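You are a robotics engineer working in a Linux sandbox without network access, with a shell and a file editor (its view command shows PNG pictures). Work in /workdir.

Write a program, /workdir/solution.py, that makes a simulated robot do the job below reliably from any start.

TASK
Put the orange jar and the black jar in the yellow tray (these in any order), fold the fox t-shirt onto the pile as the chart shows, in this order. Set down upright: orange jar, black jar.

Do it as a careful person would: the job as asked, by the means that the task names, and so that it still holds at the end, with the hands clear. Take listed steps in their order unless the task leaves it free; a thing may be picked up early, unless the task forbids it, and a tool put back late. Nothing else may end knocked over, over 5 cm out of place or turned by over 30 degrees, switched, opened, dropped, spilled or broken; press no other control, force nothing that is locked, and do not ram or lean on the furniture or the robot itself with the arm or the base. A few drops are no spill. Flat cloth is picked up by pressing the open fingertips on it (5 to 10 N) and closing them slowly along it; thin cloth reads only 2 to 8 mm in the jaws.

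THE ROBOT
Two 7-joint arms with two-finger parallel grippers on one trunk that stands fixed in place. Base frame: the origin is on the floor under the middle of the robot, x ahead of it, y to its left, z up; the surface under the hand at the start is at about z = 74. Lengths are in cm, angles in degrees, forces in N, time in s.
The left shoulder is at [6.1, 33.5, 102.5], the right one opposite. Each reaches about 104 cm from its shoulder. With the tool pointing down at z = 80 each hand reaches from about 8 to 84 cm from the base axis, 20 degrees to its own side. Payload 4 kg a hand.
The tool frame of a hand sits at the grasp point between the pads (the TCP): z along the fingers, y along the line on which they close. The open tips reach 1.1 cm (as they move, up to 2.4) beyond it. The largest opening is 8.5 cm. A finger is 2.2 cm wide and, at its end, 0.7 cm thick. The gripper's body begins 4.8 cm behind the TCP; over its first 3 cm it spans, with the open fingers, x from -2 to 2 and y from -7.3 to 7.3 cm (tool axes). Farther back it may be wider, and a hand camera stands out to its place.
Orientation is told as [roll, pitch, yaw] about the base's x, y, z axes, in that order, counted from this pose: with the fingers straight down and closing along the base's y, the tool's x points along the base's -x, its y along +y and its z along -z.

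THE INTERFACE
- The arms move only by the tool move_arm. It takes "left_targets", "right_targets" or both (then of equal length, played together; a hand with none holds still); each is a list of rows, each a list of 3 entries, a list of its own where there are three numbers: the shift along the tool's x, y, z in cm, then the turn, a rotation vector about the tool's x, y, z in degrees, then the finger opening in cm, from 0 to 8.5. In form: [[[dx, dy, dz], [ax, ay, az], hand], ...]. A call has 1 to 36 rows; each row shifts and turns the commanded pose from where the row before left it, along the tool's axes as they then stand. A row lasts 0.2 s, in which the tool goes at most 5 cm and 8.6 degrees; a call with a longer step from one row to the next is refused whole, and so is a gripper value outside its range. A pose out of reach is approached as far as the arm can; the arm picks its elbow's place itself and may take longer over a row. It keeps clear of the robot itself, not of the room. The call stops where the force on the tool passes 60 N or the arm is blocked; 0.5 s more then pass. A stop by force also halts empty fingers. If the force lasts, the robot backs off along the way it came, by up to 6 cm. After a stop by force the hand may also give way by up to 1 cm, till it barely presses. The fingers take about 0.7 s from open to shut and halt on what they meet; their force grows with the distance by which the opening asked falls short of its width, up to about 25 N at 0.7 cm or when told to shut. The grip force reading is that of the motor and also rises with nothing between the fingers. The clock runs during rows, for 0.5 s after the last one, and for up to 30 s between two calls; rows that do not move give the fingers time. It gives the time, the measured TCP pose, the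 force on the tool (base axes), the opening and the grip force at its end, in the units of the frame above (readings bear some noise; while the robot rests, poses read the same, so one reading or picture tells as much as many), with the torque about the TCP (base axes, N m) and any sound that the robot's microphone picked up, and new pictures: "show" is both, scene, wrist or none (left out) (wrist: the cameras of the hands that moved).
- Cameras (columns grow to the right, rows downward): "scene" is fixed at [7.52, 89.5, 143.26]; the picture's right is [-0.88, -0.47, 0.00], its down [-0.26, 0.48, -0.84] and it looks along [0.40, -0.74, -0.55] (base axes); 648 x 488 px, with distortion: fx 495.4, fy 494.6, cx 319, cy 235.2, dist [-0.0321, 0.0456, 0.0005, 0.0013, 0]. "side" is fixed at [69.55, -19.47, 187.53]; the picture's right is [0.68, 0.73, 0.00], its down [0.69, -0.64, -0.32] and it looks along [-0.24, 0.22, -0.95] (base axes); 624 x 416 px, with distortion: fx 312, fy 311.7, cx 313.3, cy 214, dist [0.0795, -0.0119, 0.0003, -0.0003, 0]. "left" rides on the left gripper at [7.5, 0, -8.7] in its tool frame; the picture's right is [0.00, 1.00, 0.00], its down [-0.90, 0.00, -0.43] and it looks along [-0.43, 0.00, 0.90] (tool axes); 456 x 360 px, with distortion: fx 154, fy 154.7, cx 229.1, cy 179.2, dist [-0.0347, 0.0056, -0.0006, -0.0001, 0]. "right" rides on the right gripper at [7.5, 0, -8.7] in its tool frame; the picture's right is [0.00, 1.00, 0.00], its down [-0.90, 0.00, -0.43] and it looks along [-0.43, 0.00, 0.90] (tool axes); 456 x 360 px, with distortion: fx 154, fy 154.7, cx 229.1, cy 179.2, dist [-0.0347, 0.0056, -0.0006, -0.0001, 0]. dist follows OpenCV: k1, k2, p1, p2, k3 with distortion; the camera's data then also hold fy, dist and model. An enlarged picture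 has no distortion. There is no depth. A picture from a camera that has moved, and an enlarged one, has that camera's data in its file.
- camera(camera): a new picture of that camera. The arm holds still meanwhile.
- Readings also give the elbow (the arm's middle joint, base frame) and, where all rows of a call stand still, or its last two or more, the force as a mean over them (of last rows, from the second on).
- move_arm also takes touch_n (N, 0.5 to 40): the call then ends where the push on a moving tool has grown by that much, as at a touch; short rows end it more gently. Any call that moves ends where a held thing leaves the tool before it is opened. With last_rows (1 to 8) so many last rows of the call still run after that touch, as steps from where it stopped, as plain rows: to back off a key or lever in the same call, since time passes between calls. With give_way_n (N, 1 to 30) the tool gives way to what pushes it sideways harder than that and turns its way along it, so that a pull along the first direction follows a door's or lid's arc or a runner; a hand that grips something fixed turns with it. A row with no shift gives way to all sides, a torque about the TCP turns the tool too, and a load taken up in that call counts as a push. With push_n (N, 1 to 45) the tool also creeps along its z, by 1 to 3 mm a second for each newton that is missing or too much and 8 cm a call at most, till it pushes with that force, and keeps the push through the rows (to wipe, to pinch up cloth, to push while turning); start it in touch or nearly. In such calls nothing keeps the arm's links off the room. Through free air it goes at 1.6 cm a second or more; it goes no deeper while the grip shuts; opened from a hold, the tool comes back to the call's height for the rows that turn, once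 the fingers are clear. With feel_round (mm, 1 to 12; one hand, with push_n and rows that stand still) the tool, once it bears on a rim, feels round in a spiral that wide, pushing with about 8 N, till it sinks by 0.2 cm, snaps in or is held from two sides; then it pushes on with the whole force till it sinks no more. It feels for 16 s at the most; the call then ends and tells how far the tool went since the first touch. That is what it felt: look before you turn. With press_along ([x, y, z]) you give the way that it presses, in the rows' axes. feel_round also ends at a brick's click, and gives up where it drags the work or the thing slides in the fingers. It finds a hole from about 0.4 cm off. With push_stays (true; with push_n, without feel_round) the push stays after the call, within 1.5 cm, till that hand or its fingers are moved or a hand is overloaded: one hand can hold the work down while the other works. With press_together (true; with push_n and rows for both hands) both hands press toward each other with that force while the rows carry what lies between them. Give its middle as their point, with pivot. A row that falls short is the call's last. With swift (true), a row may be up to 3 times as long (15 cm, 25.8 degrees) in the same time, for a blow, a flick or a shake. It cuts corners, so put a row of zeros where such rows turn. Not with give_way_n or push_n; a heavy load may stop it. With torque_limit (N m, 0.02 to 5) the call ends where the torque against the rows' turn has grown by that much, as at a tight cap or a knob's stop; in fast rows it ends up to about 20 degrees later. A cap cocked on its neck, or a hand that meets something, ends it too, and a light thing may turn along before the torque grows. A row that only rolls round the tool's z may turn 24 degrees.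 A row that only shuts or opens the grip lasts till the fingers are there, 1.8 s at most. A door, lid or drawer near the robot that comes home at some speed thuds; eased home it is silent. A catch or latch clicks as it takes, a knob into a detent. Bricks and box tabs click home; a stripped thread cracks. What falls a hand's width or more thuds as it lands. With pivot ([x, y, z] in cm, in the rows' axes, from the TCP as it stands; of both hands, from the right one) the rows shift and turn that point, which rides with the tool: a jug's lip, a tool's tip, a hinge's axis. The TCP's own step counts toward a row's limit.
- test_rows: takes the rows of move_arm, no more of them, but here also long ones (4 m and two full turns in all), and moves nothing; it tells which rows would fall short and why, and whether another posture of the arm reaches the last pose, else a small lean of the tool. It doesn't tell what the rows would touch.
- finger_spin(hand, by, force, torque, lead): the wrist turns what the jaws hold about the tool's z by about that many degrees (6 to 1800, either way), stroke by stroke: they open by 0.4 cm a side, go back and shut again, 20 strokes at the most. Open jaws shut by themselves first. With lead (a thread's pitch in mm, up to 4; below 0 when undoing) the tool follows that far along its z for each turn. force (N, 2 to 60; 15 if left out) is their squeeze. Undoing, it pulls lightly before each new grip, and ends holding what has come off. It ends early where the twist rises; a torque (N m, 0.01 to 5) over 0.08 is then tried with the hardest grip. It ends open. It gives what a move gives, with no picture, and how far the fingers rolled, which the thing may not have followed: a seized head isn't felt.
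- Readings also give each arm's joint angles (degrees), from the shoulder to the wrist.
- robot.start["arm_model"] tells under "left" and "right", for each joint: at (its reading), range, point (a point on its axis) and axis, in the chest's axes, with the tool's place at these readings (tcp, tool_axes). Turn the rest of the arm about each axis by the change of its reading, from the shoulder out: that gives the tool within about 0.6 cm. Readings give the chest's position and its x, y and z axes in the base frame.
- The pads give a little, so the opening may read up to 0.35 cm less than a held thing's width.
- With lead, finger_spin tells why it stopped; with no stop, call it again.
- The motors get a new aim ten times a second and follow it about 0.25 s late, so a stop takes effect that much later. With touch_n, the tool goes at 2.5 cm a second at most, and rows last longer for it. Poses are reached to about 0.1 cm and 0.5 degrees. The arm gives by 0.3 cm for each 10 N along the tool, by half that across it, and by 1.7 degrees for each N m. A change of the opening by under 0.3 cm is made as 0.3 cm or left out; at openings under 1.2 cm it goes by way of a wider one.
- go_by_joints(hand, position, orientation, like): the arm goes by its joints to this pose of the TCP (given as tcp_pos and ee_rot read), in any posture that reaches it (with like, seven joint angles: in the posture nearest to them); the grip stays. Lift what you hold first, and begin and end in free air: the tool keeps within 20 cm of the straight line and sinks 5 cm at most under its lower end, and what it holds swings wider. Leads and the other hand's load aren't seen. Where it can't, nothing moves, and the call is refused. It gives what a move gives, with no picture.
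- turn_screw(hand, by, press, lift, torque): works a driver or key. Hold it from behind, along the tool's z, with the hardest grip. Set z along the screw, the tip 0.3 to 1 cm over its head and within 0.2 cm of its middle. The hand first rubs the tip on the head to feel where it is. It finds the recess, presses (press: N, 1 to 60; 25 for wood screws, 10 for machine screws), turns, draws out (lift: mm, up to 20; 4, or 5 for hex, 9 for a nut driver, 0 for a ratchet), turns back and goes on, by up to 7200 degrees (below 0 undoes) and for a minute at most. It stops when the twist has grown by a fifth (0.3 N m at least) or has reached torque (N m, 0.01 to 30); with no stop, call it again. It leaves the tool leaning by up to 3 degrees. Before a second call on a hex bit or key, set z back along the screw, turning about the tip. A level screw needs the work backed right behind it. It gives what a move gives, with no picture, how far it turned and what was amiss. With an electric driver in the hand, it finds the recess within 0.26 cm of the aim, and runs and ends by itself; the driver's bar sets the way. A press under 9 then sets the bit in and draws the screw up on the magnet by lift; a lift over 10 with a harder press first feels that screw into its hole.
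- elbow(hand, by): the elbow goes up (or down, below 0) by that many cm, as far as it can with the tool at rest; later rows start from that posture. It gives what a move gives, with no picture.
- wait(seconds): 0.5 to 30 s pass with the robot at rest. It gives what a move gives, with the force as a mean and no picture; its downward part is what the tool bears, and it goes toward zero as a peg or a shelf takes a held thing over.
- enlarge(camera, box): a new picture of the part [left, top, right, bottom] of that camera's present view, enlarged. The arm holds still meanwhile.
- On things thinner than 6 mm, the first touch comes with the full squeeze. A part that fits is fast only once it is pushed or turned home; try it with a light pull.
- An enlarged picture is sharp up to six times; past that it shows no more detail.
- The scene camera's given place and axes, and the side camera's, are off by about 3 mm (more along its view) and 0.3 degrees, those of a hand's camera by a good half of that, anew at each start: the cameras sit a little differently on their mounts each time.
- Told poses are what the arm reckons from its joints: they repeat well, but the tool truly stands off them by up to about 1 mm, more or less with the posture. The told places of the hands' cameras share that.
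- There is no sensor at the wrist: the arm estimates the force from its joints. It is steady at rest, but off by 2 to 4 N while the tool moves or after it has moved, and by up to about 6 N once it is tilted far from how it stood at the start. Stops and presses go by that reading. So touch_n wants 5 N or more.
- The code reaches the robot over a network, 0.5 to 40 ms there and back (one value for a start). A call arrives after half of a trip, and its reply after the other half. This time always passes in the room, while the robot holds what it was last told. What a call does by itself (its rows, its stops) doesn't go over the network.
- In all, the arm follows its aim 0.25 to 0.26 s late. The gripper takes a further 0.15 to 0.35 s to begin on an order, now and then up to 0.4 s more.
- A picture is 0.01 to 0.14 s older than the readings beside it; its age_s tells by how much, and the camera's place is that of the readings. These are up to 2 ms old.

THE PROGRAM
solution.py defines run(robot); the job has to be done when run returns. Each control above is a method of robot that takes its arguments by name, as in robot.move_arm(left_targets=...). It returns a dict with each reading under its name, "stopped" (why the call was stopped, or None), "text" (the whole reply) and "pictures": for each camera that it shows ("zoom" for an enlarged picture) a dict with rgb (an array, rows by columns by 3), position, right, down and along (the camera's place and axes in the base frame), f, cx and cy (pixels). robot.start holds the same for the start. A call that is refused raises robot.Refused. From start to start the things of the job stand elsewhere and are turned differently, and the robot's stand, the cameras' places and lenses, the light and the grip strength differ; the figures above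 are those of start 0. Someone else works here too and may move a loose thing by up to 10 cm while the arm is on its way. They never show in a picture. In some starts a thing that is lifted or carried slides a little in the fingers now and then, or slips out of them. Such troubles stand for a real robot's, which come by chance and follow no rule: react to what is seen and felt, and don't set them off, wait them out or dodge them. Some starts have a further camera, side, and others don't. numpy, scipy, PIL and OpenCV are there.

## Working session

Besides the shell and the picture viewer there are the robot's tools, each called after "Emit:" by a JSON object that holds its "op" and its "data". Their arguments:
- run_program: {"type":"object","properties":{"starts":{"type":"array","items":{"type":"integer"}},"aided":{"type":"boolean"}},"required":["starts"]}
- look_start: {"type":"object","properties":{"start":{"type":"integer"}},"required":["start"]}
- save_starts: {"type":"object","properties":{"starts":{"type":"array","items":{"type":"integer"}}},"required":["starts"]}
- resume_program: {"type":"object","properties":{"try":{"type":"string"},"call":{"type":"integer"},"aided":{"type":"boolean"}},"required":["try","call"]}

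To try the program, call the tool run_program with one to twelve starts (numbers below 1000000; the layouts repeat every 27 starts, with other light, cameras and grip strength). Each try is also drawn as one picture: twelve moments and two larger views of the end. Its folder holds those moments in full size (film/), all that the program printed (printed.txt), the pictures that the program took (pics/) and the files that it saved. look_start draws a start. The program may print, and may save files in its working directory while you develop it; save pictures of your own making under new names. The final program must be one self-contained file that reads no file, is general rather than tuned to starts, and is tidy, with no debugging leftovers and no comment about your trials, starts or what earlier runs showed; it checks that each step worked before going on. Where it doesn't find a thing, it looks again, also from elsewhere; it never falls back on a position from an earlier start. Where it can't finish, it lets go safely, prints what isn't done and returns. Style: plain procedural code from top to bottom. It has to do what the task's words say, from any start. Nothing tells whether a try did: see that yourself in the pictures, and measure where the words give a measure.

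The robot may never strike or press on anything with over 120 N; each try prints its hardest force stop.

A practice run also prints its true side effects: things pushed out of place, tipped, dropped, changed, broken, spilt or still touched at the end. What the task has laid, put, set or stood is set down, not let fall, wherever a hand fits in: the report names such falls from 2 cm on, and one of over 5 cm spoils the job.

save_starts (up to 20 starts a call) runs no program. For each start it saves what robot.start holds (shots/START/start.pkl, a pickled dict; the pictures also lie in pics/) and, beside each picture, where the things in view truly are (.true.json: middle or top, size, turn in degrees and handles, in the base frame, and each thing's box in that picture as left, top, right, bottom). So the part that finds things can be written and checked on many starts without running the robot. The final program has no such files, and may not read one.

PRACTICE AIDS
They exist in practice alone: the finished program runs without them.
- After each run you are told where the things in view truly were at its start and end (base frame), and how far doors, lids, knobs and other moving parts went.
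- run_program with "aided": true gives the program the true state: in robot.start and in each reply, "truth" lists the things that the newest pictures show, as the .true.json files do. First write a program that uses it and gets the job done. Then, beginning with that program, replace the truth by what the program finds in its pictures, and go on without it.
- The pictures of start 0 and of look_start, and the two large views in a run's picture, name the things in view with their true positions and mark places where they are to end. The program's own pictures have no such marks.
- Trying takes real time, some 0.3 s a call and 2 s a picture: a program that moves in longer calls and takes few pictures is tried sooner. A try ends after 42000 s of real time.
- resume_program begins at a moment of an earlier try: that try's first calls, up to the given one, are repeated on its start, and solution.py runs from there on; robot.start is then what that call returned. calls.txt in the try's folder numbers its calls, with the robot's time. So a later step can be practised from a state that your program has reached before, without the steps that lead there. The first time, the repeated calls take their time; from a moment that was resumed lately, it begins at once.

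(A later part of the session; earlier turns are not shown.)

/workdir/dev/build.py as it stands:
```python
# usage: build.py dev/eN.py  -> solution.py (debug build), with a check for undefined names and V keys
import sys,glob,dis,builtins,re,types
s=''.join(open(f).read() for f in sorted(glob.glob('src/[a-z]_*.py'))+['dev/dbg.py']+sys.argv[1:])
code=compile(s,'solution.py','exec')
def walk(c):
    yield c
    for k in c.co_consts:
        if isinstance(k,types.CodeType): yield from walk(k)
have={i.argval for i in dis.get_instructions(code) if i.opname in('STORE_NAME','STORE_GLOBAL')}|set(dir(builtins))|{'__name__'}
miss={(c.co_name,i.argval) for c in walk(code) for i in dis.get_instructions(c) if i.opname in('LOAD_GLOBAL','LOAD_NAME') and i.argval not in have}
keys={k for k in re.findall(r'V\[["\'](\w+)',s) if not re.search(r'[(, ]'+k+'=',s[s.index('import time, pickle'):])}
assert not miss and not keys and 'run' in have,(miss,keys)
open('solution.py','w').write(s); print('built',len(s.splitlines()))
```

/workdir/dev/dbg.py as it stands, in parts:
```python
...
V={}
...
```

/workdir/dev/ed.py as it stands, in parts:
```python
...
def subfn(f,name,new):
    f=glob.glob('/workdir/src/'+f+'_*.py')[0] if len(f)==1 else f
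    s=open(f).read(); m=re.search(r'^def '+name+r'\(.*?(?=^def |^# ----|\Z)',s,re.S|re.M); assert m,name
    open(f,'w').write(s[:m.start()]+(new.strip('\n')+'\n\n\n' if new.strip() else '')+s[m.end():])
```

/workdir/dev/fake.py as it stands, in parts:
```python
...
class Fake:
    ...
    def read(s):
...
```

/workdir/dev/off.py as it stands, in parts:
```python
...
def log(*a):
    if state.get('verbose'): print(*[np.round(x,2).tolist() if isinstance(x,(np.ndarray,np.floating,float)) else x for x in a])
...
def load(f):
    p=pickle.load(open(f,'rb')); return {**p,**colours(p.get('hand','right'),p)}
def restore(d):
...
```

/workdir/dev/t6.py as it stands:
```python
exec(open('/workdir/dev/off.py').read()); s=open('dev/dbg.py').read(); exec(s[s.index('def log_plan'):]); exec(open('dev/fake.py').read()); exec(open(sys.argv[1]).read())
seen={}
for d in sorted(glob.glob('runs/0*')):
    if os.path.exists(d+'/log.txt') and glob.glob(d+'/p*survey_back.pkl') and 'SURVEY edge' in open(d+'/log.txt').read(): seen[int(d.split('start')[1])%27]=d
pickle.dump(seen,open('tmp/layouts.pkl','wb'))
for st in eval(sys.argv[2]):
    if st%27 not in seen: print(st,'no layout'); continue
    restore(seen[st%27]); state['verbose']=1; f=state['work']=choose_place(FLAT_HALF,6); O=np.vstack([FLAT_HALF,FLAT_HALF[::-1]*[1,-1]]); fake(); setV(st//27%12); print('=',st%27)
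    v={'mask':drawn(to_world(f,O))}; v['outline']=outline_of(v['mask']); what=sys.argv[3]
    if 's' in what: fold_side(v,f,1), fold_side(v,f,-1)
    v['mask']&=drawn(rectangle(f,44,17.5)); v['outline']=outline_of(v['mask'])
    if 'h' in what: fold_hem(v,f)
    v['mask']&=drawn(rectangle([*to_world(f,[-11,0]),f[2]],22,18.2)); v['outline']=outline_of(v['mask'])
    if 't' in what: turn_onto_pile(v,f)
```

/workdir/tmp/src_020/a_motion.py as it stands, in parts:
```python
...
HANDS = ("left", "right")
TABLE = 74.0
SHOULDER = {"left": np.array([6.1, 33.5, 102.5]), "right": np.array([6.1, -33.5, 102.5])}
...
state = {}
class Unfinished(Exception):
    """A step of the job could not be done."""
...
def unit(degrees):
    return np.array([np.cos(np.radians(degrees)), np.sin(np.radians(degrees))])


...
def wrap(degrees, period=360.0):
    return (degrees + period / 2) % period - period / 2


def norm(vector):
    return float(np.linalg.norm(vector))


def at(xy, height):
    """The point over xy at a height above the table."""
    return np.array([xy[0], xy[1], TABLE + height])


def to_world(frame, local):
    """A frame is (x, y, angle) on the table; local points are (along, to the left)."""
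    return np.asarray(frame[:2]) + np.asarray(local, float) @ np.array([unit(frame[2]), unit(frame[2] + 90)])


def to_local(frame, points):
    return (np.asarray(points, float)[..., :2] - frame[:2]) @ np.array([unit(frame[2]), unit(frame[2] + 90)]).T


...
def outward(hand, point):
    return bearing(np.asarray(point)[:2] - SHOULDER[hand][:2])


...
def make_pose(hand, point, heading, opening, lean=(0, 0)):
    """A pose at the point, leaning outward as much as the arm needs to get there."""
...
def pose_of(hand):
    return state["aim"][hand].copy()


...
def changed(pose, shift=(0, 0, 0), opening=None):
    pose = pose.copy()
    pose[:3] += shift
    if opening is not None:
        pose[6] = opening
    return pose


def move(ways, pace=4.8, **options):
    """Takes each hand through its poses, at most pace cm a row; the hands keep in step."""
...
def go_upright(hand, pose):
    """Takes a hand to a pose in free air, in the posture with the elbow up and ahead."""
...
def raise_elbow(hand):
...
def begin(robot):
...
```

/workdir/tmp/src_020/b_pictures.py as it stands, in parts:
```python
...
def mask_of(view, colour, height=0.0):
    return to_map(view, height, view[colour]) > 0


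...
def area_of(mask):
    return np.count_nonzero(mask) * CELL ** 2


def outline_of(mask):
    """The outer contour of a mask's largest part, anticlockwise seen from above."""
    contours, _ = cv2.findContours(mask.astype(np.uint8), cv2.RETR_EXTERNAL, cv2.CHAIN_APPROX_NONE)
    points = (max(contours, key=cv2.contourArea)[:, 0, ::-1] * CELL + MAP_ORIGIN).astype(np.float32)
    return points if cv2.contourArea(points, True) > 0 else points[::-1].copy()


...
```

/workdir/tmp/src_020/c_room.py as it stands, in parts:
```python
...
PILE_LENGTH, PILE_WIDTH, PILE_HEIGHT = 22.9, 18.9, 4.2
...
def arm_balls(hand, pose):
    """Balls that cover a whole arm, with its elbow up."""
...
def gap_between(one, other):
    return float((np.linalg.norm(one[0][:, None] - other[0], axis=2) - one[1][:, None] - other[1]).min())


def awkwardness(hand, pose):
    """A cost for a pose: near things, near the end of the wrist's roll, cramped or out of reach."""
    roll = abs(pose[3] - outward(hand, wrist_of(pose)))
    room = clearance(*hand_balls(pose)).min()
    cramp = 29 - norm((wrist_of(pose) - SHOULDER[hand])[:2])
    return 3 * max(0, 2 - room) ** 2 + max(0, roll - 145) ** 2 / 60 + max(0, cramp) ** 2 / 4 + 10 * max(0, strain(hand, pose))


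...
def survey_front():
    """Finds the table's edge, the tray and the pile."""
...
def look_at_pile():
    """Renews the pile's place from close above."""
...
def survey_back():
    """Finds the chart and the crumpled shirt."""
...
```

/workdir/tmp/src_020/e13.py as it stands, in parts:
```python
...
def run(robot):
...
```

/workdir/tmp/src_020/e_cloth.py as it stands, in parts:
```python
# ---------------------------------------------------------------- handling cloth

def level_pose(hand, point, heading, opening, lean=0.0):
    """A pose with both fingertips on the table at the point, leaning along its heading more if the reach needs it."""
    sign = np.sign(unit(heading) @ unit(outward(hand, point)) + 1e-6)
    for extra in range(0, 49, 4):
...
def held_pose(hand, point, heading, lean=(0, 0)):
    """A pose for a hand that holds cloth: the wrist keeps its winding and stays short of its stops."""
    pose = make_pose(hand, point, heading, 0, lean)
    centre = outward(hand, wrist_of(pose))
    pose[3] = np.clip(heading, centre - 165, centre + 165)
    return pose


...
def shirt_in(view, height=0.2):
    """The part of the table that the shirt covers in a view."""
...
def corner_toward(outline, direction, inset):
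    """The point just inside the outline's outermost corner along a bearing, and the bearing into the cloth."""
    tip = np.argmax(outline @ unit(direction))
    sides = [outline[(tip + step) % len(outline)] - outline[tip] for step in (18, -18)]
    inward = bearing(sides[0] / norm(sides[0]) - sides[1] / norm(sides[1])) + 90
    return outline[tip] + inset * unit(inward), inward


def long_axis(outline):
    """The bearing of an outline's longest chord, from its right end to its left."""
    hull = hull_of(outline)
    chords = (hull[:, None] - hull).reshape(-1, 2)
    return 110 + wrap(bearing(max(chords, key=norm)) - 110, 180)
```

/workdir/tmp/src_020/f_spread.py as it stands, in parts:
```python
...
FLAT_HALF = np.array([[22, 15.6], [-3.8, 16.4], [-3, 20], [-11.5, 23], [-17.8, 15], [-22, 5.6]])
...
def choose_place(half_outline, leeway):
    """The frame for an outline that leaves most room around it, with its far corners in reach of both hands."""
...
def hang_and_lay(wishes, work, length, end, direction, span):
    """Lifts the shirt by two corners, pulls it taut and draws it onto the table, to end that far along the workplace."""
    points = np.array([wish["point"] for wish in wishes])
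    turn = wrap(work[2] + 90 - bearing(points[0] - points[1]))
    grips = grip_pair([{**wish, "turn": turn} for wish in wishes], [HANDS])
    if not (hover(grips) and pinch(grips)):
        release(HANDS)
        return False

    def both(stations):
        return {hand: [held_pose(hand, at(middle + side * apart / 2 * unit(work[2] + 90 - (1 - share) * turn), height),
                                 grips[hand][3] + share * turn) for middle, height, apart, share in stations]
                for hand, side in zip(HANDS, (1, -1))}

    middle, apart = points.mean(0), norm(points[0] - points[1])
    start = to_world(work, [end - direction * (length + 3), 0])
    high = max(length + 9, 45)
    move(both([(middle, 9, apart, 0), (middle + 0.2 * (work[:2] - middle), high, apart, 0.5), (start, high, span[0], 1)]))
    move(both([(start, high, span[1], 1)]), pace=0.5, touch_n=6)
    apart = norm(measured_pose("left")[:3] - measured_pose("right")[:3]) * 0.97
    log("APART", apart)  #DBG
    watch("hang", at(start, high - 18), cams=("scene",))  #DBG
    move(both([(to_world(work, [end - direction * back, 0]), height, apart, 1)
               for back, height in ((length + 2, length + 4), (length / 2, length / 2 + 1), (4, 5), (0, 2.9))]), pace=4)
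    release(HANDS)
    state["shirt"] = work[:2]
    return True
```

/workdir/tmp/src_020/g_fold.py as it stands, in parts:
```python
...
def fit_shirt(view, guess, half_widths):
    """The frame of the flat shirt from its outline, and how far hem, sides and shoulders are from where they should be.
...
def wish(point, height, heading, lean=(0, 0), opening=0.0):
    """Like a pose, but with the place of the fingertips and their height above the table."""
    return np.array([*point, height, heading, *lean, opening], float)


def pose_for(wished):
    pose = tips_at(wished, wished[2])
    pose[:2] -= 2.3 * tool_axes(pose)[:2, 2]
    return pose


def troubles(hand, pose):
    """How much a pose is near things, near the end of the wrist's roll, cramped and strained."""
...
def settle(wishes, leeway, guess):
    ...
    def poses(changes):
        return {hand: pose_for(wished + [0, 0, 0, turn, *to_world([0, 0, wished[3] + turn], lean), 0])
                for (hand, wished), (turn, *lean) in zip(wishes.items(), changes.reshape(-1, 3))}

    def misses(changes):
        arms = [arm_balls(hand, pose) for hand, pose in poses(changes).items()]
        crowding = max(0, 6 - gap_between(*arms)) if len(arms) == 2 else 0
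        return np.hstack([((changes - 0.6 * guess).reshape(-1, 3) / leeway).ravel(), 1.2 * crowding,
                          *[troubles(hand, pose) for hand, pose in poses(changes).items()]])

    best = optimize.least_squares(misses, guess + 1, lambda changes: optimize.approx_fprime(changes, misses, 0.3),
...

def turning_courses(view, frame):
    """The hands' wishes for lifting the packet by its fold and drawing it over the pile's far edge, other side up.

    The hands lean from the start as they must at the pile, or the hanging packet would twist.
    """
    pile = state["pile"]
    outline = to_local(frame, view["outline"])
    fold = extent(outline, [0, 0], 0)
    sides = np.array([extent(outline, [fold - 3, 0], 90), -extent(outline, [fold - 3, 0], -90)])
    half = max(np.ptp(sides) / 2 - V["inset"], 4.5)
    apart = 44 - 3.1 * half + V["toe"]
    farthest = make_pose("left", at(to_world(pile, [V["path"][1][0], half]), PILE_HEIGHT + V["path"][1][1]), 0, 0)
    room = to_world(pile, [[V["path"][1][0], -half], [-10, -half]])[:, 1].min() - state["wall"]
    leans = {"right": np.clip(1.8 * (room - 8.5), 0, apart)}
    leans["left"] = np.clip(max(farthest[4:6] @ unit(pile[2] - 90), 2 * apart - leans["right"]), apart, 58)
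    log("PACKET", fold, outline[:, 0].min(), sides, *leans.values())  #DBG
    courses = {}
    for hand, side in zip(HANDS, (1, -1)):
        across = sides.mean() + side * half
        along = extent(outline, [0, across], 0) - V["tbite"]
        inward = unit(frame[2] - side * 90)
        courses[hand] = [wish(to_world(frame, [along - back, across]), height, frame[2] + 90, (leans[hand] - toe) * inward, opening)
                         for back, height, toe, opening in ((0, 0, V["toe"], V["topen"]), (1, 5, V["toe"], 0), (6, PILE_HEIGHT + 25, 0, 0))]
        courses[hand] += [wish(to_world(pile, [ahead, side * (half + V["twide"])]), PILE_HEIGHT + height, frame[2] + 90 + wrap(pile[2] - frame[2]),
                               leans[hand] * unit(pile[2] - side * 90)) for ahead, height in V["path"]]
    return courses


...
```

```bash
cd /workdir
cat > dev/t11.py <<'E'
exec(open('/workdir/dev/off.py').read())
for d in sum([sorted(glob.glob('runs/'+r+'*')) for r in sys.argv[1].split(',')],[]):
    if not restore(d): continue
    al=sorted(glob.glob(d+'/p[0-9]*.pkl')); ms=[i for i,f in enumerate(al) if 'hang' in f]
    if not ms: continue
    w=re.search(r'WORK (\[[^\]]*\]) (\[[^\]]*\])',open(d+'/log.txt').read()); work,first=np.array(eval(w[1])),np.array(eval(w[2]))
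    pre=[f for f in al[:ms[0]] if 'look_down' in f][-2:]; post=[f for f in al[ms[0]:] if 'look_down' in f][:2]
    out=d[5:]
    for i,f in enumerate(pre+post):
        v=load(f); m=v['mask']=shirt_in(v)
        if area_of(m)<50: out+=' | -'; continue
        o=outline_of(m).astype(float); ax=long_axis(o)
        out+=' | A%d L%.0f fox%d'%(area_of(m),np.ptp(o@unit(ax)),area_of(m&mask_of(v,'warm')))
        if i==1: out+=' ax%d'%ax
        if i==2:
            c=[corner_toward(o,first[2]+a,0)[0] for a in (38,-30)]; l=to_local(first,c); out+=' hem%.0f x%.0f,%.0f'%(norm(c[0]-c[1]),*l[:,0])
        if i==3:
            fr,mi=fit_shirt(v,work,(None,None)); out+=' m%.2f %.1f'%(np.abs(mi).mean(),np.abs(mi).max())
    print(out)
E
python3 dev/t11.py 013,014,016,018,020
```

```text
Traceback (most recent call last):
  File "/workdir/dev/t11.py", line 6, in <module>
    w=re.search(r'WORK (\[[^\]]*\]) (\[[^\]]*\])',open(d+'/log.txt').read()); work,first=np.array(eval(w[1])),np.array(eval(w[2]))
                                                                                                       ~^^^
TypeError: 'NoneType' object is not subscriptable
```

```bash
cd /workdir && python3 dev/t11.py 016,018,020
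```

```text
Traceback (most recent call last):
  File "/workdir/dev/t11.py", line 6, in <module>
    w=re.search(r'WORK (\[[^\]]*\]) (\[[^\]]*\])',open(d+'/log.txt').read()); work,first=np.array(eval(w[1])),np.array(eval(w[2]))
                                                                                                       ~^^^
TypeError: 'NoneType' object is not subscriptable
```

```bash
cd /workdir; for r in 013 014 016 018 020; do grep -h WORK runs/${r}_*/log.txt | head -1; done; grep -L WORK runs/01[3468]_*/log.txt runs/020_*/log.txt
```

```text
[151s t=68.8] WORK [46.46, -6.56, -0.0]
[167s t=73.1] WORK [47.44, 7.52, -8.98]
[139s t=73.2] WORK [47.5, 3.02, -1.0] [42.2, 4.22, -7.0]
[131s t=73.8] WORK [46.6, 14.57, -9.0] [40.5, 7.47, -2.0]
runs/014_start9/log.txt
```

```bash
cd /workdir && python3 - <<'E'
s=open('dev/t11.py').read()
s=s.replace("""w=re.search(r'WORK (\\[[^\\]]*\\]) (\\[[^\\]]*\\])',open(d+'/log.txt').read()); work,first=np.array(eval(w[1])),np.array(eval(w[2]))""","""w=re.search(r'WORK (\\[[^\\]]*\\]) ?(\\[[^\\]]*\\])?',open(d+'/log.txt').read()); work,first=np.array(eval(w[1])),np.array(eval(w[2] or w[1]))""")
open('dev/t11.py','w').write(s)
E
python3 dev/t11.py 013,016,018,020
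```

```text
013_start648 | A284 L24 fox0 | A461 L36 fox18 ax129 | A1033 L49 fox17 hem31 x16,15 | A1395 L50 fox0 m0.39 0.9
013_start677 | A288 L24 fox0 | A482 L36 fox50 ax119 | A944 L47 fox23 hem30 x14,15 | A1370 L50 fox0 m0.51 1.1
013_start706 | A286 L24 fox0 | A516 L40 fox4 ax133 | A1021 L49 fox17 hem31 x15,14 | A1365 L49 fox0 m0.52 1.3
013_start735 | A282 L24 fox0 | A514 L38 fox52 ax125 | A934 L49 fox19 hem30 x12,14 | A1383 L49 fox0 m0.34 0.9
013_start765 | A288 L24 fox0 | A419 L32 fox0 ax129 | A1060 L49 fox13 hem32 x17,16 | A1383 L49 fox0 m0.43 0.9
013_start795 | A271 L24 fox0 | A443 L39 fox44 ax137 | A911 L45 fox20 hem31 x12,12 | A1373 L50 fox0 m0.64 1.3
013_start824 | A286 L24 fox0 | A396 L38 fox46 ax132 | A511 L35 fox16 hem15 x17,21 | A979 L42 fox0 m3.36 10.3
013_start854 | A284 L24 fox0 | A353 L34 fox1 ax140 | A953 L48 fox18 hem30 x11,15 | A1366 L49 fox0 m0.47 0.8
013_start883 | A285 L24 fox0 | A418 L32 fox0 ax144 | A959 L48 fox20 hem30 x10,15 | A1375 L49 fox0 m0.47 1.0
013_start911 | A285 L24 fox0 | A506 L38 fox51 ax120 | A914 L46 fox25 hem31 x11,15 | A1404 L50 fox0 m0.26 0.6
013_start942 | A286 L24 fox0 | A373 L33 fox0 ax133 | A915 L46 fox22 hem28 x12,14 | A1365 L49 fox0 m0.59 1.2
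013_start952 | A283 L24 fox0 | A444 L38 fox2 ax131 | A1020 L49 fox15 hem31 x15,15 | A1376 L49 fox0 m0.44 1.0
016_start1000 | A284 L24 fox0 | A519 L39 fox2 ax146 | A1016 L48 fox13 hem30 x16,17 | A1367 L49 fox0 m0.52 1.4
016_start1029 | A286 L24 fox0 | A528 L39 fox49 ax127 | A961 L47 fox18 hem29 x14,15 | A1380 L49 fox0 m0.45 1.5
016_start1058 | A281 L24 fox0 | A466 L38 fox3 ax138 | A986 L48 fox16 hem30 x15,16 | A1377 L50 fox0 m0.47 0.9
016_start1086 | A285 L24 fox0 | A447 L36 fox46 ax126 | A948 L48 fox15 hem31 x13,13 | A1395 L50 fox0 m0.45 0.9
016_start1114 | A291 L24 fox0 | A474 L39 fox4 ax130 | A992 L49 fox10 hem31 x17,17 | A1382 L50 fox0 m0.47 1.0
016_start1144 | A282 L24 fox0 | A408 L34 fox0 ax140 | A948 L49 fox18 hem31 x15,15 | A1369 L49 fox0 m0.63 1.4
016_start1172 | A285 L24 fox0 | A511 L39 fox48 ax140 | A937 L46 fox20 hem30 x13,14 | A1387 L49 fox0 m0.40 1.2
016_start1201 | A284 L24 fox0 | A524 L39 fox51 ax131 | A1040 L49 fox17 hem30 x16,17 | A1377 L50 fox0 m0.45 1.0
016_start1235 | A287 L24 fox0 | A429 L34 fox1 ax124 | A966 L47 fox20 hem30 x14,14 | A1341 L48 fox0 m0.71 1.7
016_start1266 | A289 L24 fox0 | A398 L32 fox0 ax134 | A925 L47 fox17 hem30 x13,14 | A1386 L49 fox0 m0.45 0.9
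016_start1295 | A284 L24 fox0 | A511 L39 fox47 ax130 | A903 L46 fox23 hem30 x13,14 | A1367 L49 fox0 m0.57 1.1
016_start972 | A287 L24 fox0 | A426 L33 fox2 ax140 | A216 L25 fox20 hem5 x30,30 | A161 L23 fox0 m11.79 16.6
018_start1622 | A284 L24 fox0 | A399 L34 fox25 ax122 | A986 L46 fox5 hem26 x15,13 | A1282 L47 fox0 m1.10 3.2
018_start1653 | A286 L24 fox0 | A525 L38 fox49 ax127 | A952 L49 fox18 hem30 x16,15 | A1329 L48 fox0 m0.74 1.8
018_start1686 | A272 L24 fox0 | A401 L39 fox1 ax142 | A1013 L48 fox16 hem31 x16,15 | A1386 L49 fox0 m0.49 1.0
018_start1714 | A286 L24 fox0 | A485 L39 fox2 ax144 | A990 L48 fox15 hem31 x14,14 | A1359 L50 fox0 m0.57 1.1
018_start1747 | A290 L24 fox0 | A453 L35 fox14 ax144 | A975 L48 fox15 hem29 x14,13 | A1375 L49 fox0 m0.44 1.0
018_start1779 | A288 L24 fox0 | A382 L33 fox0 ax134 | A896 L45 fox25 hem29 x14,15 | A1419 L51 fox0 m0.41 1.2
018_start1792 | A289 L24 fox0 | A487 L39 fox5 ax136 | A977 L49 fox17 hem31 x16,16 | A1418 L50 fox0 m0.28 1.0
018_start1834 | A290 L24 fox0 | A478 L39 fox2 ax142 | A969 L48 fox11 hem31 x16,16 | A1379 L50 fox0 m0.42 0.9
018_start1836 | A289 L24 fox0 | A499 L38 fox51 ax121 | A922 L46 fox23 hem30 x13,12 | A1422 L51 fox0 m0.37 0.7
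018_start1884 | A284 L24 fox0 | A410 L36 fox22 ax126 | A896 L46 fox12 hem30 x14,14 | A1346 L49 fox0 m0.60 1.4
018_start1910 | A281 L24 fox0 | A412 L34 fox0 ax125 | A976 L48 fox16 hem30 x16,17 | A1356 L49 fox0 m0.56 0.9
018_start1925 | A282 L24 fox0 | A441 L37 fox46 ax123 | A878 L44 fox24 hem30 x11,11 | A1303 L49 fox0 m1.02 3.5
020_start1951 | A292 L24 fox0 | A476 L39 fox5 ax132 | A1015 L49 fox15 hem31 x17,17 | A1382 L49 fox0 m0.46 1.2
020_start1986 | A287 L24 fox0 | A423 L33 fox1 ax117 | A854 L43 fox18 hem31 x11,11 | A1378 L50 fox0 m0.42 0.9
020_start2000 | A278 L24 fox0 | A474 L37 fox30 ax113 | A871 L44 fox18 hem30 x13,12 | A1313 L49 fox0 m0.88 2.5
020_start2038 | A290 L24 fox0 | A530 L40 fox50 ax134 | A1013 L49 fox17 hem31 x17,18 | A1410 L50 fox0 m0.25 1.0
020_start2055 | A284 L24 fox0 | A473 L37 fox25 ax132 | A932 L46 fox17 hem29 x13,14 | A1337 L48 fox0 m0.74 2.0
020_start2104 | A285 L24 fox0 | A436 L35 fox15 ax138 | A873 L46 fox20 hem31 x11,13 | A1366 L49 fox0 m0.54 1.4
020_start2111 | A281 L24 fox0 | A455 L35 fox21 ax127 | A888 L43 fox18 hem30 x13,11 | A1363 L49 fox0 m0.60 1.3
020_start2145 | A278 L24 fox0 | A449 L39 fox47 ax133 | A948 L45 fox24 hem30 x14,13 | A1389 L49 fox0 m0.45 1.9
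020_start2160 | A282 L24 fox0 | A428 L34 fox1 ax144 | A911 L48 fox22 hem31 x13,13 | A1353 L49 fox0 m0.59 1.2
020_start2195 | A283 L24 fox0 | A488 L39 fox49 ax113 | A984 L50 fox16 hem31 x14,16 | A1371 L49 fox0 m0.56 1.2
020_start2238 | A286 L24 fox0 | A406 L32 fox0 ax129 | A767 L41 fox25 hem29 x13,11 | A1378 L49 fox0 m0.66 1.2
020_start2257 | A283 L24 fox0 | A529 L38 fox49 ax125 | A893 L44 fox24 hem31 x12,12 | A1361 L49 fox0 m0.56 1.5
```

```bash
cd /workdir
cat > tmp/p1.py <<'E'
import sys; sys.path.insert(0,'dev'); from ed import *
subfn('a','travel','''
def best_order(ways):
    """The gap that the arms keep on their ways, and whether they should move together or in turn for it."""
    tracks = [np.vstack([pose_of(hand), ways[hand]]) for hand in HANDS]
    tracks = [np.pad(track, [(0, max(map(len, tracks)) - len(track)), (0, 0)], "edge") for track in tracks]
    tracks = [np.vstack([np.linspace(*leg, 6) for leg in zip(track, track[1:])]) for track in tracks]
    left, right = ([arm_balls(hand, pose) for pose in track] for hand, track in zip(HANDS, tracks))
    gaps = np.minimum([[gap_between(one, other) for other in right] for one in left], 5)
    return max((gaps.diagonal().min() + 0.5, [HANDS]), (min(*gaps[:, 0], *gaps[-1]), [["left"], ["right"]]),
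               (min(*gaps[0], *gaps[:, -1]), [["right"], ["left"]]), key=lambda choice: choice[0])


def travel(ways):
    """Moves empty hands through free air with their elbows up; if they would meet, one makes way or waits."""
    for hand in ways:
        if abs(state["reading"][hand + "_joint angles"][2]) > 60 and pose_of(hand)[2] > TABLE + 20:
            go_upright(hand, pose_of(hand))
        raise_elbow(hand)
    turns = [list(ways)]
    if len(ways) == 2:
        choices = [(*best_order(ways), ways)]
        for hand in HANDS:
            sidestep = changed(pose_of(hand), (0, 0.36 * SHOULDER[hand][1], 0))
            if choices[0][0] < 3.5 and awkwardness(hand, sidestep) < 1:
                detour = {**ways, hand: np.vstack([sidestep, ways[hand]])}
                choices.append((*best_order(detour), detour))
        _, turns, ways = max(choices, key=lambda choice: choice[0])
        if choices[0][0] < 4 or len(turns) > 1: log("  turns", [round(c[0], 1) for c in choices], turns)  #DBG
    arrived = all([move({hand: ways[hand] for hand in hands}, pace=9) for hands in turns])
    for hand in ways:
        raise_elbow(hand)
    return arrived
''')
subfn('e','hover','''
def hover(grips, highest=20.0):
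    """Brings the hands to a hand's width over these poses, coming down on them from no higher than is given."""
    ways = {}
    for hand, grip in grips.items():
        levels = (np.clip(pose_of(hand)[2] - TABLE, HOVER, highest), HOVER)
        ways[hand] = [changed(held_pose(hand, at(grip, level), grip[3], grip[4:6]), opening=grip[6]) for level in levels]
    return travel(ways)
''')
sub('e','# ---------------------------------------------------------------- handling cloth\n','# ---------------------------------------------------------------- handling cloth\n\nHOVER = 8.0\n\n')
sub('g','''        arms = [arm_balls(hand, pose) for hand, pose in poses(changes).items()]
        crowding = max(0, 6 - gap_between(*arms)) if len(arms) == 2 else 0
        return np.hstack([((changes - 0.6 * guess).reshape(-1, 3) / leeway).ravel(), 1.2 * crowding,
                          *[troubles(hand, pose) for hand, pose in poses(changes).items()]])
''','''        hands = poses(changes).items()
        gaps = [gap_between(*[arm_balls(hand, changed(pose, (0, 0, rise))) for hand, pose in hands]) + rise / 8
                for rise in (0, HOVER) if len(hands) == 2]
        return np.hstack([((changes - 0.6 * guess).reshape(-1, 3) / leeway).ravel(), 1.2 * (6 - min(gaps + [6])),
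                          *[troubles(hand, pose) for hand, pose in hands]])
''')
sub('g','hover(grips)','hover(grips, HOVER)')
E
python3 tmp/p1.py && WALL=1 python3 dev/t6.py dev/e13.py "range(27)" s 2>&1 | grep -v pinched | cut -c1-170
```

```text
= 0
PLAN 0.89 gaps [10, 8, 6, 6, 7] r [66,9,0,11,-1]>[66,-6,0,3,18] tr[0,0,0,0] l [35,15,0,0,-1]>[35,-11,0,1,-1] tr[0,0,0,0]
PLAN 5.72 gaps [6, 7, 7, 6, 7] l [65,-22,-3,26,-1]>[66,-8,-1,5,-16] tr[0,0,0,0] r [35,-29,4,1,0]>[35,-2,1,2,-3] tr[1,0,0,0]
  turns [np.float64(1.1), np.float64(4.1), np.float64(1.1)] [('left', 'right')]
= 1
PLAN 5.94 gaps [7, 6, 6, 6, 6] r [66,26,13,30,6]>[67,12,3,6,16] tr[0,0,0,0] l [36,33,0,0,-1]>[36,6,0,1,4] tr[0,0,0,0]
PLAN 0.72 gaps [10, 8, 6, 6, 7] l [66,-4,1,8,1]>[67,10,0,4,-19] tr[0,0,0,0] r [36,-11,0,0,1]>[36,16,0,0,3] tr[0,0,0,0]
  turns [np.float64(0.2), np.float64(4.8), np.float64(0.5)] [('left', 'right')]
= 2
PLAN 2.54 gaps [8, 9, 7, 6, 7] r [67,18,2,21,0]>[68,3,-1,3,17] tr[0,0,0,0] l [37,26,-2,0,-1]>[36,-1,-2,2,3] tr[0,0,0,0]
PLAN 9.37 gaps [11, 9, 6, 6, 7] l [67,-13,-184,12,0]>[67,1,-170,6,-14] tr[0,0,0,0] r [35,-18,-27,14,-8]>[37,8,-6,6,2] tr[1,0,0,0]
  turns [np.float64(-4.1), np.float64(3.4), np.float64(-2.0)] [('left', 'right')]
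= 3
PLAN 1.32 gaps [10, 8, 6, 6, 7] r [66,15,12,11,2]>[67,1,5,1,19] tr[0,0,0,0] l [35,20,3,0,-1]>[36,-7,3,3,0] tr[0,0,0,0]
PLAN 41.57 gaps [6, 7, 6, 6, 7] l [67,-16,-1,17,0]>[67,-2,2,3,-17] tr[0,0,0,0] r [37,-24,167,-7,-2]>[35,3,181,1,-4] tr[6,1,0,0]
  turns [np.float64(-2.2), np.float64(3.4), np.float64(-1.6)] [('left', 'right')]
= 4
PLAN 0.82 gaps [11, 7, 6, 6, 6] r [65,-9,0,4,-1]>[65,-23,0,7,21] tr[0,0,0,0] l [34,-2,0,0,-1]>[35,-28,-1,-4,-10] tr[0,0,0,0]
PLAN 17.05 gaps [9, 6, 7, 6, 6] l [64,-38,-30,41,-24]>[65,-25,-8,14,-18] tr[0,0,0,0] r [34,-46,0,0,1]>[34,-19,0,1,-4] tr[0,0,0,0]
  turns [np.float64(2.0), np.float64(4.0), np.float64(2.8)] [('left', 'right')]
= 5
PLAN 5.07 gaps [8, 9, 8, 6, 6] r [66,24,14,27,6]>[67,11,2,4,16] tr[0,0,0,0] l [36,32,0,0,-1]>[36,5,0,2,3] tr[0,0,0,0]
PLAN 0.75 gaps [10, 8, 6, 6, 7] l [67,-6,1,9,1]>[67,8,0,4,-19] tr[0,0,0,0] r [36,-13,0,0,1]>[36,14,0,2,3] tr[0,0,0,0]
  turns [np.float64(0.3), np.float64(4.9), np.float64(0.5)] [('left', 'right')]
= 6
PLAN 11.57 gaps [7, 7, 7, 6, 6] r [72,27,19,38,12]>[72,13,2,11,17] tr[0,0,0,0] l [43,37,-5,0,-1]>[40,10,-4,2,4] tr[0,0,0,0]
PLAN 1.17 gaps [8, 6, 6, 6, 7] l [70,-3,-5,6,0]>[72,11,-5,4,-22] tr[0,0,0,0] r [39,-7,-7,3,0]>[41,19,-3,4,10] tr[0,0,0,0]
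  turns [np.float64(-0.6), np.float64(4.9), np.float64(0.2)] [('left', 'right')]
= 7
PLAN 8.01 gaps [8, 9, 10, 8, 8] r [67,26,13,32,7]>[66,13,-5,9,14] tr[0,0,0,0] l [38,38,-8,0,-1]>[34,11,-8,1,5] tr[0,0,0,0]
PLAN 1.3 gaps [7, 6, 8, 11, 11] r [63,-4,-7,12,0]>[65,10,-7,11,-8] tr[0,0,0,0] l [32,-7,-8,4,0]>[36,20,-8,0,-5] tr[0,0,0,0]
= 8
PLAN 19.21 gaps [9, 6, 6, 7, 6] r [71,35,30,45,25]>[71,22,12,17,21] tr[0,0,0,0] l [41,43,-1,0,-1]>[41,16,0,3,4] tr[0,0,0,0]
PLAN 9.09 gaps [6, 6, 6, 6, 7] l [72,5,-2,2,0]>[72,19,-1,7,-23] tr[0,0,0,0] r [41,-1,16,-5,-2]>[41,25,1,1,11] tr[2,0,0,0]
  turns [np.float64(-1.6), np.float64(5.4), np.float64(-1.6)] [('left', 'right')]
= 9
PLAN 0.55 gaps [10, 7, 6, 6, 7] r [67,0,2,0,-1]>[67,-14,2,5,21] tr[0,0,0,0] l [36,6,2,0,-1]>[37,-20,2,-1,-7] tr[0,0,0,0]
PLAN 10.01 gaps [6, 7, 7, 6, 6] l [67,-30,-18,37,-12]>[67,-16,-2,7,-15] tr[0,0,0,0] r [37,-38,2,0,1]>[36,-12,2,1,-5] tr[0,0,0,0]
  turns [np.float64(1.9), np.float64(4.1), np.float64(2.3)] [('left', 'right')]
= 10
PLAN 9.01 gaps [9, 9, 9, 7, 6] r [66,29,22,30,12]>[66,15,3,6,16] tr[0,0,0,0] l [36,38,-2,0,-1]>[35,10,-2,0,5] tr[0,0,0,0]
PLAN 0.87 gaps [10, 7, 6, 6, 7] l [66,-1,-2,8,1]>[66,13,-2,6,-20] tr[0,0,0,0] r [35,-7,-2,0,1]>[36,20,-1,-1,6] tr[0,0,0,0]
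  turns [np.float64(-0.8), np.float64(4.5), np.float64(0.1)] [('left', 'right')]
= 11
PLAN 4.28 gaps [7, 7, 6, 6, 6] r [70,19,9,26,4]>[71,5,3,3,19] tr[0,0,0,0] l [40,26,1,0,-1]>[40,-1,1,4,0] tr[0,0,0,0]
PLAN 9.24 gaps [11, 9, 6, 6, 7] l [71,-11,-183,17,0]>[71,3,-167,6,-14] tr[0,0,0,0] r [40,-18,-21,18,-7]>[40,8,-2,8,2] tr[1,0,0,0]
  turns [np.float64(-2.1), np.float64(4.3), np.float64(0.1)] [('left', 'right')]
= 12
PLAN 7.3 gaps [6, 6, 6, 6, 6] r [71,23,15,32,8]>[72,9,3,6,18] tr[0,0,0,0] l [41,31,-1,-3,-1]>[41,4,-1,3,1] tr[0,0,0,0]
PLAN 14.28 gaps [6, 6, 6, 6, 6] l [71,-7,-8,11,-2]>[72,7,-2,4,-22] tr[0,0,0,0] r [41,-13,24,-6,-3]>[41,13,2,5,4] tr[3,0,0,0]
  turns [np.float64(-1.3), np.float64(5.0), np.float64(-1.3)] [('left', 'right')]
= 13
PLAN 1.5 gaps [9, 9, 7, 6, 7] r [66,16,1,16,-1]>[66,2,0,2,17] tr[0,0,0,0] l [35,23,0,0,-1]>[35,-4,0,3,2] tr[0,0,0,0]
PLAN 10.51 gaps [6, 7, 6, 6, 7] l [66,-14,-183,13,0]>[66,-1,-171,3,-14] tr[0,0,0,0] r [35,-21,8,-7,-2]>[35,5,1,4,-1] tr[3,0,0,0]
  turns [np.float64(-1.7), np.float64(1.7), np.float64(-1.7)] [('left', 'right')]
= 14
PLAN 16.87 gaps [8, 6, 6, 6, 6] r [70,34,28,42,23]>[71,21,13,15,22] tr[0,0,0,0] l [40,42,0,0,-1]>[40,15,1,3,4] tr[0,0,0,0]
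PLAN 5.11 gaps [9, 6, 6, 6, 7] l [71,4,0,0,1]>[71,19,0,7,-21] tr[0,0,0,0] r [40,-2,-19,16,-5]>[40,24,-1,0,10] tr[1,0,0,0]
  turns [np.float64(-3.2), np.float64(3.8), np.float64(-1.1)] [('left', 'right')]
= 15
PLAN 3.62 gaps [7, 8, 7, 6, 6] r [67,21,5,25,2]>[67,7,1,3,17] tr[0,0,0,0] l [37,28,0,0,-1]>[37,1,0,2,2] tr[0,0,0,0]
PLAN 0.62 gaps [10, 8, 6, 6, 7] l [67,-9,-1,8,1]>[67,5,0,3,-19] tr[0,0,0,0] r [37,-16,0,0,1]>[37,10,0,2,1] tr[0,0,0,0]
  turns [np.float64(0.7), np.float64(4.9), np.float64(0.7)] [('left', 'right')]
= 16
PLAN 1.62 gaps [9, 9, 6, 6, 7] r [67,15,4,16,0]>[68,1,1,2,17] tr[0,0,0,0] l [37,22,0,0,-1]>[36,-5,0,3,2] tr[0,0,0,0]
PLAN 1.62 gaps [9, 9, 6, 6, 7] l [67,-15,-4,16,0]>[68,-1,-1,2,-17] tr[0,0,0,0] r [37,-22,0,0,1]>[36,5,0,3,-2] tr[0,0,0,0]
  turns [np.float64(0.7), np.float64(4.3), np.float64(0.7)] [('left', 'right')]
= 17
PLAN 4.01 gaps [7, 7, 6, 6, 6] r [72,16,6,26,2]>[72,2,0,4,18] tr[0,0,0,0] l [42,24,-2,0,-1]>[41,-2,-2,4,0] tr[0,0,0,0]
PLAN 2.66 gaps [7, 6, 6, 6, 6] l [71,-14,-5,21,-1]>[72,0,-3,3,-21] tr[0,0,0,0] r [41,-20,-2,0,1]>[41,7,-2,4,3] tr[0,0,0,0]
  turns [np.float64(1.0), np.float64(4.7), np.float64(1.0)] [('left', 'right')]
= 18
PLAN 3.88 gaps [7, 7, 6, 6, 6] r [71,17,8,25,3]>[72,4,2,3,19] tr[0,0,0,0] l [41,24,0,0,-1]>[41,-2,0,4,0] tr[0,0,0,0]
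PLAN 4.25 gaps [6, 6, 6, 6, 7] l [71,-13,-3,20,-1]>[72,1,-1,2,-20] tr[0,0,0,0] r [41,-20,4,-3,0]>[41,7,1,4,2] tr[1,0,0,0]
  turns [np.float64(0.7), np.float64(4.6), np.float64(0.7)] [('left', 'right')]
= 19
PLAN 0.93 gaps [9, 7, 6, 6, 6] r [71,5,1,10,-1]>[72,-9,1,2,21] tr[0,0,0,0] l [41,12,0,0,-1]>[40,-14,0,3,-5] tr[0,0,0,0]
PLAN 7.99 gaps [7, 6, 6, 6, 6] l [70,-25,-18,32,-10]>[71,-11,-4,9,-19] tr[0,0,0,0] r [41,-32,0,0,1]>[40,-5,1,3,-1] tr[0,0,0,0]
  turns [np.float64(1.7), np.float64(3.9), np.float64(1.9)] [('left', 'right')]
= 20
PLAN 0.39 gaps [11, 8, 6, 6, 7] r [67,3,0,1,-1]>[67,-11,0,4,19] tr[0,0,0,0] l [36,10,0,0,-1]>[36,-16,0,0,-4] tr[0,0,0,0]
PLAN 6.77 gaps [6, 8, 7, 6, 6] l [66,-27,-13,33,-7]>[67,-13,-2,5,-16] tr[0,0,0,0] r [36,-34,0,0,1]>[36,-7,0,1,-4] tr[0,0,0,0]
  turns [np.float64(1.4), np.float64(4.1), np.float64(1.7)] [('left', 'right')]
= 21
PLAN 1.78 gaps [9, 8, 6, 6, 7] r [67,16,4,17,0]>[68,2,1,2,17] tr[0,0,0,0] l [37,23,0,0,-1]>[37,-4,0,3,1] tr[0,0,0,0]
PLAN 1.5 gaps [9, 9, 6, 6, 7] l [67,-15,-4,15,-1]>[68,-1,-1,1,-18] tr[0,0,0,0] r [37,-22,0,0,1]>[37,5,0,3,-1] tr[0,0,0,0]
  turns [np.float64(0.8), np.float64(4.8), np.float64(0.8)] [('left', 'right')]
= 22
PLAN 3.09 gaps [7, 6, 6, 6, 6] r [71,15,3,23,1]>[72,1,1,3,19] tr[0,0,0,0] l [41,22,0,0,-1]>[41,-4,0,4,-1] tr[0,0,0,0]
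PLAN 3.1 gaps [6, 7, 6, 6, 6] l [71,-15,-3,23,0]>[72,-1,-1,3,-19] tr[0,0,0,0] r [41,-22,0,0,1]>[41,5,0,4,1] tr[0,0,0,0]
  turns [np.float64(1.3), np.float64(4.7), np.float64(1.3)] [('left', 'right')]
= 23
PLAN 5.4 gaps [7, 8, 8, 6, 6] r [66,25,14,28,6]>[66,12,2,4,16] tr[0,0,0,0] l [36,33,0,0,-1]>[36,6,0,1,4] tr[0,0,0,0]
PLAN 0.89 gaps [10, 8, 6, 6, 7] l [66,-5,1,10,1]>[66,9,0,4,-19] tr[0,0,0,0] r [36,-12,0,0,1]>[36,15,0,1,3] tr[0,0,0,0]
  turns [np.float64(0.1), np.float64(4.8), np.float64(0.3)] [('left', 'right')]
= 24
PLAN 0.13 gaps [14, 13, 10, 8, 7] r [63,5,-8,0,-1]>[61,-9,-8,2,15] tr[0,0,0,0] l [33,17,-8,0,-1]>[29,-10,-8,1,4] tr[0,0,0,0]
PLAN 4.39 gaps [6, 7, 6, 6, 7] l [58,-25,-12,15,-4]>[61,-11,-9,-1,-18] tr[0,0,0,0] r [28,-28,-15,-11,4]>[31,-1,-9,1,-2] tr[1,0,1,0]
  turns [np.float64(0.0), np.float64(3.6), np.float64(0.0)] [('left', 'right')]
= 25
PLAN 10.11 gaps [9, 9, 9, 8, 7] r [68,28,21,32,12]>[67,15,-1,8,15] tr[0,0,0,0] l [39,39,-6,0,-1]>[36,12,-6,1,5] tr[0,0,0,0]
PLAN 0.87 gaps [9, 6, 6, 7, 7] l [65,-2,-6,6,0]>[67,12,-6,4,-21] tr[0,0,0,0] r [34,-6,-6,0,1]>[37,21,-4,0,9] tr[0,0,0,0]
  turns [np.float64(-0.6), np.float64(4.8), np.float64(0.2)] [('left', 'right')]
= 26
PLAN 0.94 gaps [11, 8, 6, 6, 7] r [67,2,9,1,-1]>[67,-12,1,6,19] tr[0,0,0,0] l [36,9,0,0,-1]>[36,-18,0,-1,-5] tr[0,0,0,0]
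PLAN 7.59 gaps [7, 8, 6, 6, 6] l [66,-28,-16,33,-9]>[67,-15,-3,6,-16] tr[0,0,0,0] r [36,-36,0,0,1]>[36,-9,0,2,-4] tr[0,0,0,0]
  turns [np.float64(1.6), np.float64(4.1), np.float64(1.9)] [('left', 'right')]
```

```bash
cd /workdir && cat > tmp/q.py <<'E'
exec(open('/workdir/dev/off.py').read())
os.environ['WALL']='1'
seen=pickle.load(open('tmp/layouts.pkl','rb')); L={}
for k in range(27):
    restore(seen[k]); p=state['pile']; L[k]={n:state[n] for n in('edge','tray','pile','chart','shirt','wall')}
    w=L[k]['work']=choose_place(FLAT_HALF,6)
    f=lambda d:int(norm(make_pose('left',at(to_world(p+[0,d,0],[14,6.5]),PILE_HEIGHT+20),0,0)[4:6]))
    print(k,np.round(p).astype(int),'wall',round(p[1]-state['wall']),'edge',round(state['edge']),'work',np.round(w).astype(int),'lean',[f(d) for d in(0,5,10,15,20)])
pickle.dump(L,open('tmp/L.pkl','wb'))
E
python3 tmp/q.py; python3 - <<'E'
import json,glob
for s in (4,9,20,26,0):
    for t in json.load(open(f'/workdir/shots/{s}/pics/000_scene.true.json'))['things']:
        if 'shirt' in t['name'] and 'fox t-shirt'!=t['name'] or 'pile' in t['name']: print(s,{k:v for k,v in t.items() if k!='box'})
E
```

```text
0 [ 39 -47  -9] wall 17 edge 23 work [46 -7  0] lean [44, 36, 28, 20, 14]
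1 [ 41 -46  -8] wall 17 edge 22 work [47 11  0] lean [42, 34, 28, 20, 14]
2 [ 44 -34   0] wall 39 edge 23 work [48  3 -2] lean [25, 20, 12, 6, 0]
3 [ 39 -38  -4] wall 36 edge 23 work [47 -2  3] lean [26, 20, 14, 6, 0]
4 [ 40 -70  -5] wall 23 edge 22 work [ 46 -24   0] lean [98, 98, 72, 57, 48]
5 [ 42 -40 -15] wall 23 edge 23 work [47  9  0] lean [40, 32, 23, 18, 11]
6 [ 42 -24   4] wall 24 edge 27 work [52 14 -5] lean [8, 2, 0, 0, 0]
7 [ 41 -46  23] wall 18 edge 23 work [46 14 -8] lean [28, 20, 14, 6, 0]
8 [ 46 -18  -9] wall 35 edge 27 work [52 21 -1] lean [12, 6, 2, 0, 0]
9 [ 43 -72   6] wall 21 edge 23 work [ 48 -16   2] lean [97, 98, 74, 58, 48]
10 [ 39 -31  -3] wall 33 edge 22 work [47 15 -2] lean [16, 10, 4, 0, 0]
11 [ 47 -33  11] wall 30 edge 27 work [52  4  1] lean [22, 16, 10, 4, 0]
12 [ 46 -32 -24] wall 37 edge 28 work [52  8 -1] lean [34, 28, 22, 16, 10]
13 [ 40 -37  -3] wall 26 edge 23 work [46  1  0] lean [28, 20, 14, 8, 0]
14 [ 45 -18  16] wall 31 edge 27 work [51 20  0] lean [0, 0, 0, 0, 0]
15 [ 40 -34   1] wall 35 edge 23 work [48  6  0] lean [20, 14, 7, 2, 0]
16 [ 43 -43  20] wall 20 edge 23 work [48  0  0] lean [28, 20, 14, 8, 0]
17 [ 48 -38  11] wall 31 edge 28 work [53  2 -2] lean [30, 24, 18, 12, 5]
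18 [ 47 -39 -14] wall 25 edge 27 work [52  2  0] lean [42, 34, 28, 22, 16]
19 [ 43 -50  -1] wall 24 edge 27 work [ 52 -10   0] lean [48, 40, 31, 25, 18]
20 [ 42 -61 -15] wall 22 edge 23 work [ 47 -12   0] lean [98, 70, 56, 48, 38]
21 [ 41 -40  23] wall 33 edge 23 work [48  1  0] lean [20, 14, 6, 0, 0]
22 [ 46 -40  13] wall 18 edge 27 work [52  0  0] lean [28, 22, 16, 10, 4]
23 [ 39 -46  10] wall 17 edge 23 work [47 10  0] lean [34, 26, 18, 11, 6]
24 [ 37 -42  25] wall 37 edge 18 work [41 -7 -8] lean [15, 10, 1, 0, 0]
25 [ 42 -37  28] wall 22 edge 23 work [48 15 -6] lean [13, 8, 0, 0, 0]
26 [ 39 -64  -3] wall 20 edge 23 work [ 47 -13   0] lean [98, 64, 52, 44, 36]
4 {'name': 'folded shirt', 'centre': [40.0, -69.8, 77.1], 'size': [18.9, 22.9, 2.1], 'yaw': -96.0, 'tilt': 0, 'foot_top_z': [76.1, 78.2]}
4 {'name': 'folded shirt', 'centre': [41.0, -70.1, 75.0], 'size': [18.9, 22.9, 2.1], 'yaw': -99.0, 'tilt': 0, 'foot_top_z': [73.8, 76.2]}
20 {'name': 'folded shirt', 'centre': [41.3, -60.6, 77.1], 'size': [18.9, 22.9, 2.1], 'yaw': -105.0, 'tilt': 0, 'foot_top_z': [76.1, 78.2]}
20 {'name': 'folded shirt', 'centre': [42.3, -60.5, 75.0], 'size': [18.9, 22.9, 2.1], 'yaw': -108.0, 'tilt': 0, 'foot_top_z': [73.8, 76.2]}
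```

```bash
cd /workdir && cat > tmp/p2.py <<'E'
import sys; sys.path.insert(0,'dev'); from ed import *
s=open('src/g_fold.py').read()
i=s.index('def turning_courses'); open('src/g_fold.py','w').write(s[:i])
open('src/h_pile.py','w').write('''# ---------------------------------------------------------------- laying the shirt on the pile

def push_pile(shift):
    """Slides the pile sideways, with both fingertips of the right hand low against its side."""
    pile = state["pile"]
    inward = pile[2] + 90 * np.sign(shift @ unit(pile[2] + 90))
    touch = pile[:2] - (PILE_WIDTH / 2 + 1.0) * unit(inward)
    start, end = touch - 2.2 * unit(inward), touch + shift
    lean = np.clip(1.8 * (start[1] - state["wall"] - 8), 0, 35) * unit(inward)
    heading = outward("right", touch) + wrap(inward - outward("right", touch))
    way = [pose_for(wish(point, height, heading, lean, 8.5)) for point, height in (
        (start, 14), (start, 7), (start, 0.6), (end, 0.6), (end - 3 * unit(inward), 0.6), (end - 4 * unit(inward), 14))]
    if travel({"right": way[:2]}) and move({"right": way[2]}, pace=0.5, touch_n=9):
        if move({"right": way[3]}, pace=0.5, touch_n=14):
            state["pile"] = pile + [*shift, 0]
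            move({"right": way[4:]}, pace=2)
    move({"right": changed(pose_of("right"), (0, 0, way[0][2] + 1 - pose_of("right")[2]))})
    look_at_pile()


def bring_pile_into_reach():
    """Slides the pile to the left if the left hand could not get to its far edge."""
    def lean_needed(shift):
        return norm(make_pose("left", at(to_world(state["pile"], [14, 6.5]) + shift, PILE_HEIGHT + 20), 0, 0)[4:6])

    for _ in range(3):
        if lean_needed(0) < 55:
            return
        shifts = np.outer(np.arange(2, 30), unit(90 + state["pile"][2] / 2))
        push_pile(min(shifts, key=lambda shift: abs(lean_needed(shift) - 46)))
    raise Unfinished("the pile could not be brought into reach of both hands")


def put_pile_back(home):
    for _ in range(3):
        shift = home[:2] - state["pile"][:2]
        if abs(shift @ unit(home[2] + 90)) < 1.2:
            return
        push_pile(shift)


'''+s[i:])
E
python3 tmp/p2.py && cat > dev/e14.py <<'E'
V.update(press=0.2,let=2.0,short=0.7,low=1.1,hemgrip=2.2,hline=7.6,sline=7.8,lean=15,bite=2.1,sslide=0.5,slet=1.8,hbite=2.0,hwide=0.2,hlow=1.8,hend=0,inset=2.4,toe=12,path=[],tpace=2.5,twide=0.1,tslide=3,tbite=1.3,topen=4)
def tp():
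    log('TP',[(t['centre'],t['yaw']) for t in state['robot'].camera(camera='right')['truth'] if t['name']=='folded shirt'])
def run(robot):
    begin(robot)
    survey_front(); look_at_pile(); tp(); survey_back(); home=state['pile'].copy()
    look_at_pile(); bring_pile_into_reach(); tp(); put_pile_back(home); tp()
E
python3 dev/build.py dev/e14.py && python3 - <<'E'
import pickle,numpy as np
L=pickle.load(open('/workdir/tmp/L.pkl','rb'))
for k in (4,9,20,26): print(k,np.round(L[k]['shirt']),np.round(L[k]['pile']))
E
```

```text
built 1403
4 [ 69. -66.] [ 40. -70.  -5.]
9 [ 65. -65.] [ 43. -72.   6.]
20 [ 70. -54.] [ 42. -61. -15.]
26 [ 70. -55.] [ 39. -64.  -3.]
```

```bash
cd /workdir
ls runs | tail -2; tail -3 solution.py
```

```text
020_start2238
020_start2257
    begin(robot)
    survey_front(); look_at_pile(); tp(); survey_back(); home=state['pile'].copy()
    look_at_pile(); bring_pile_into_reach(); tp(); put_pile_back(home); tp()
```

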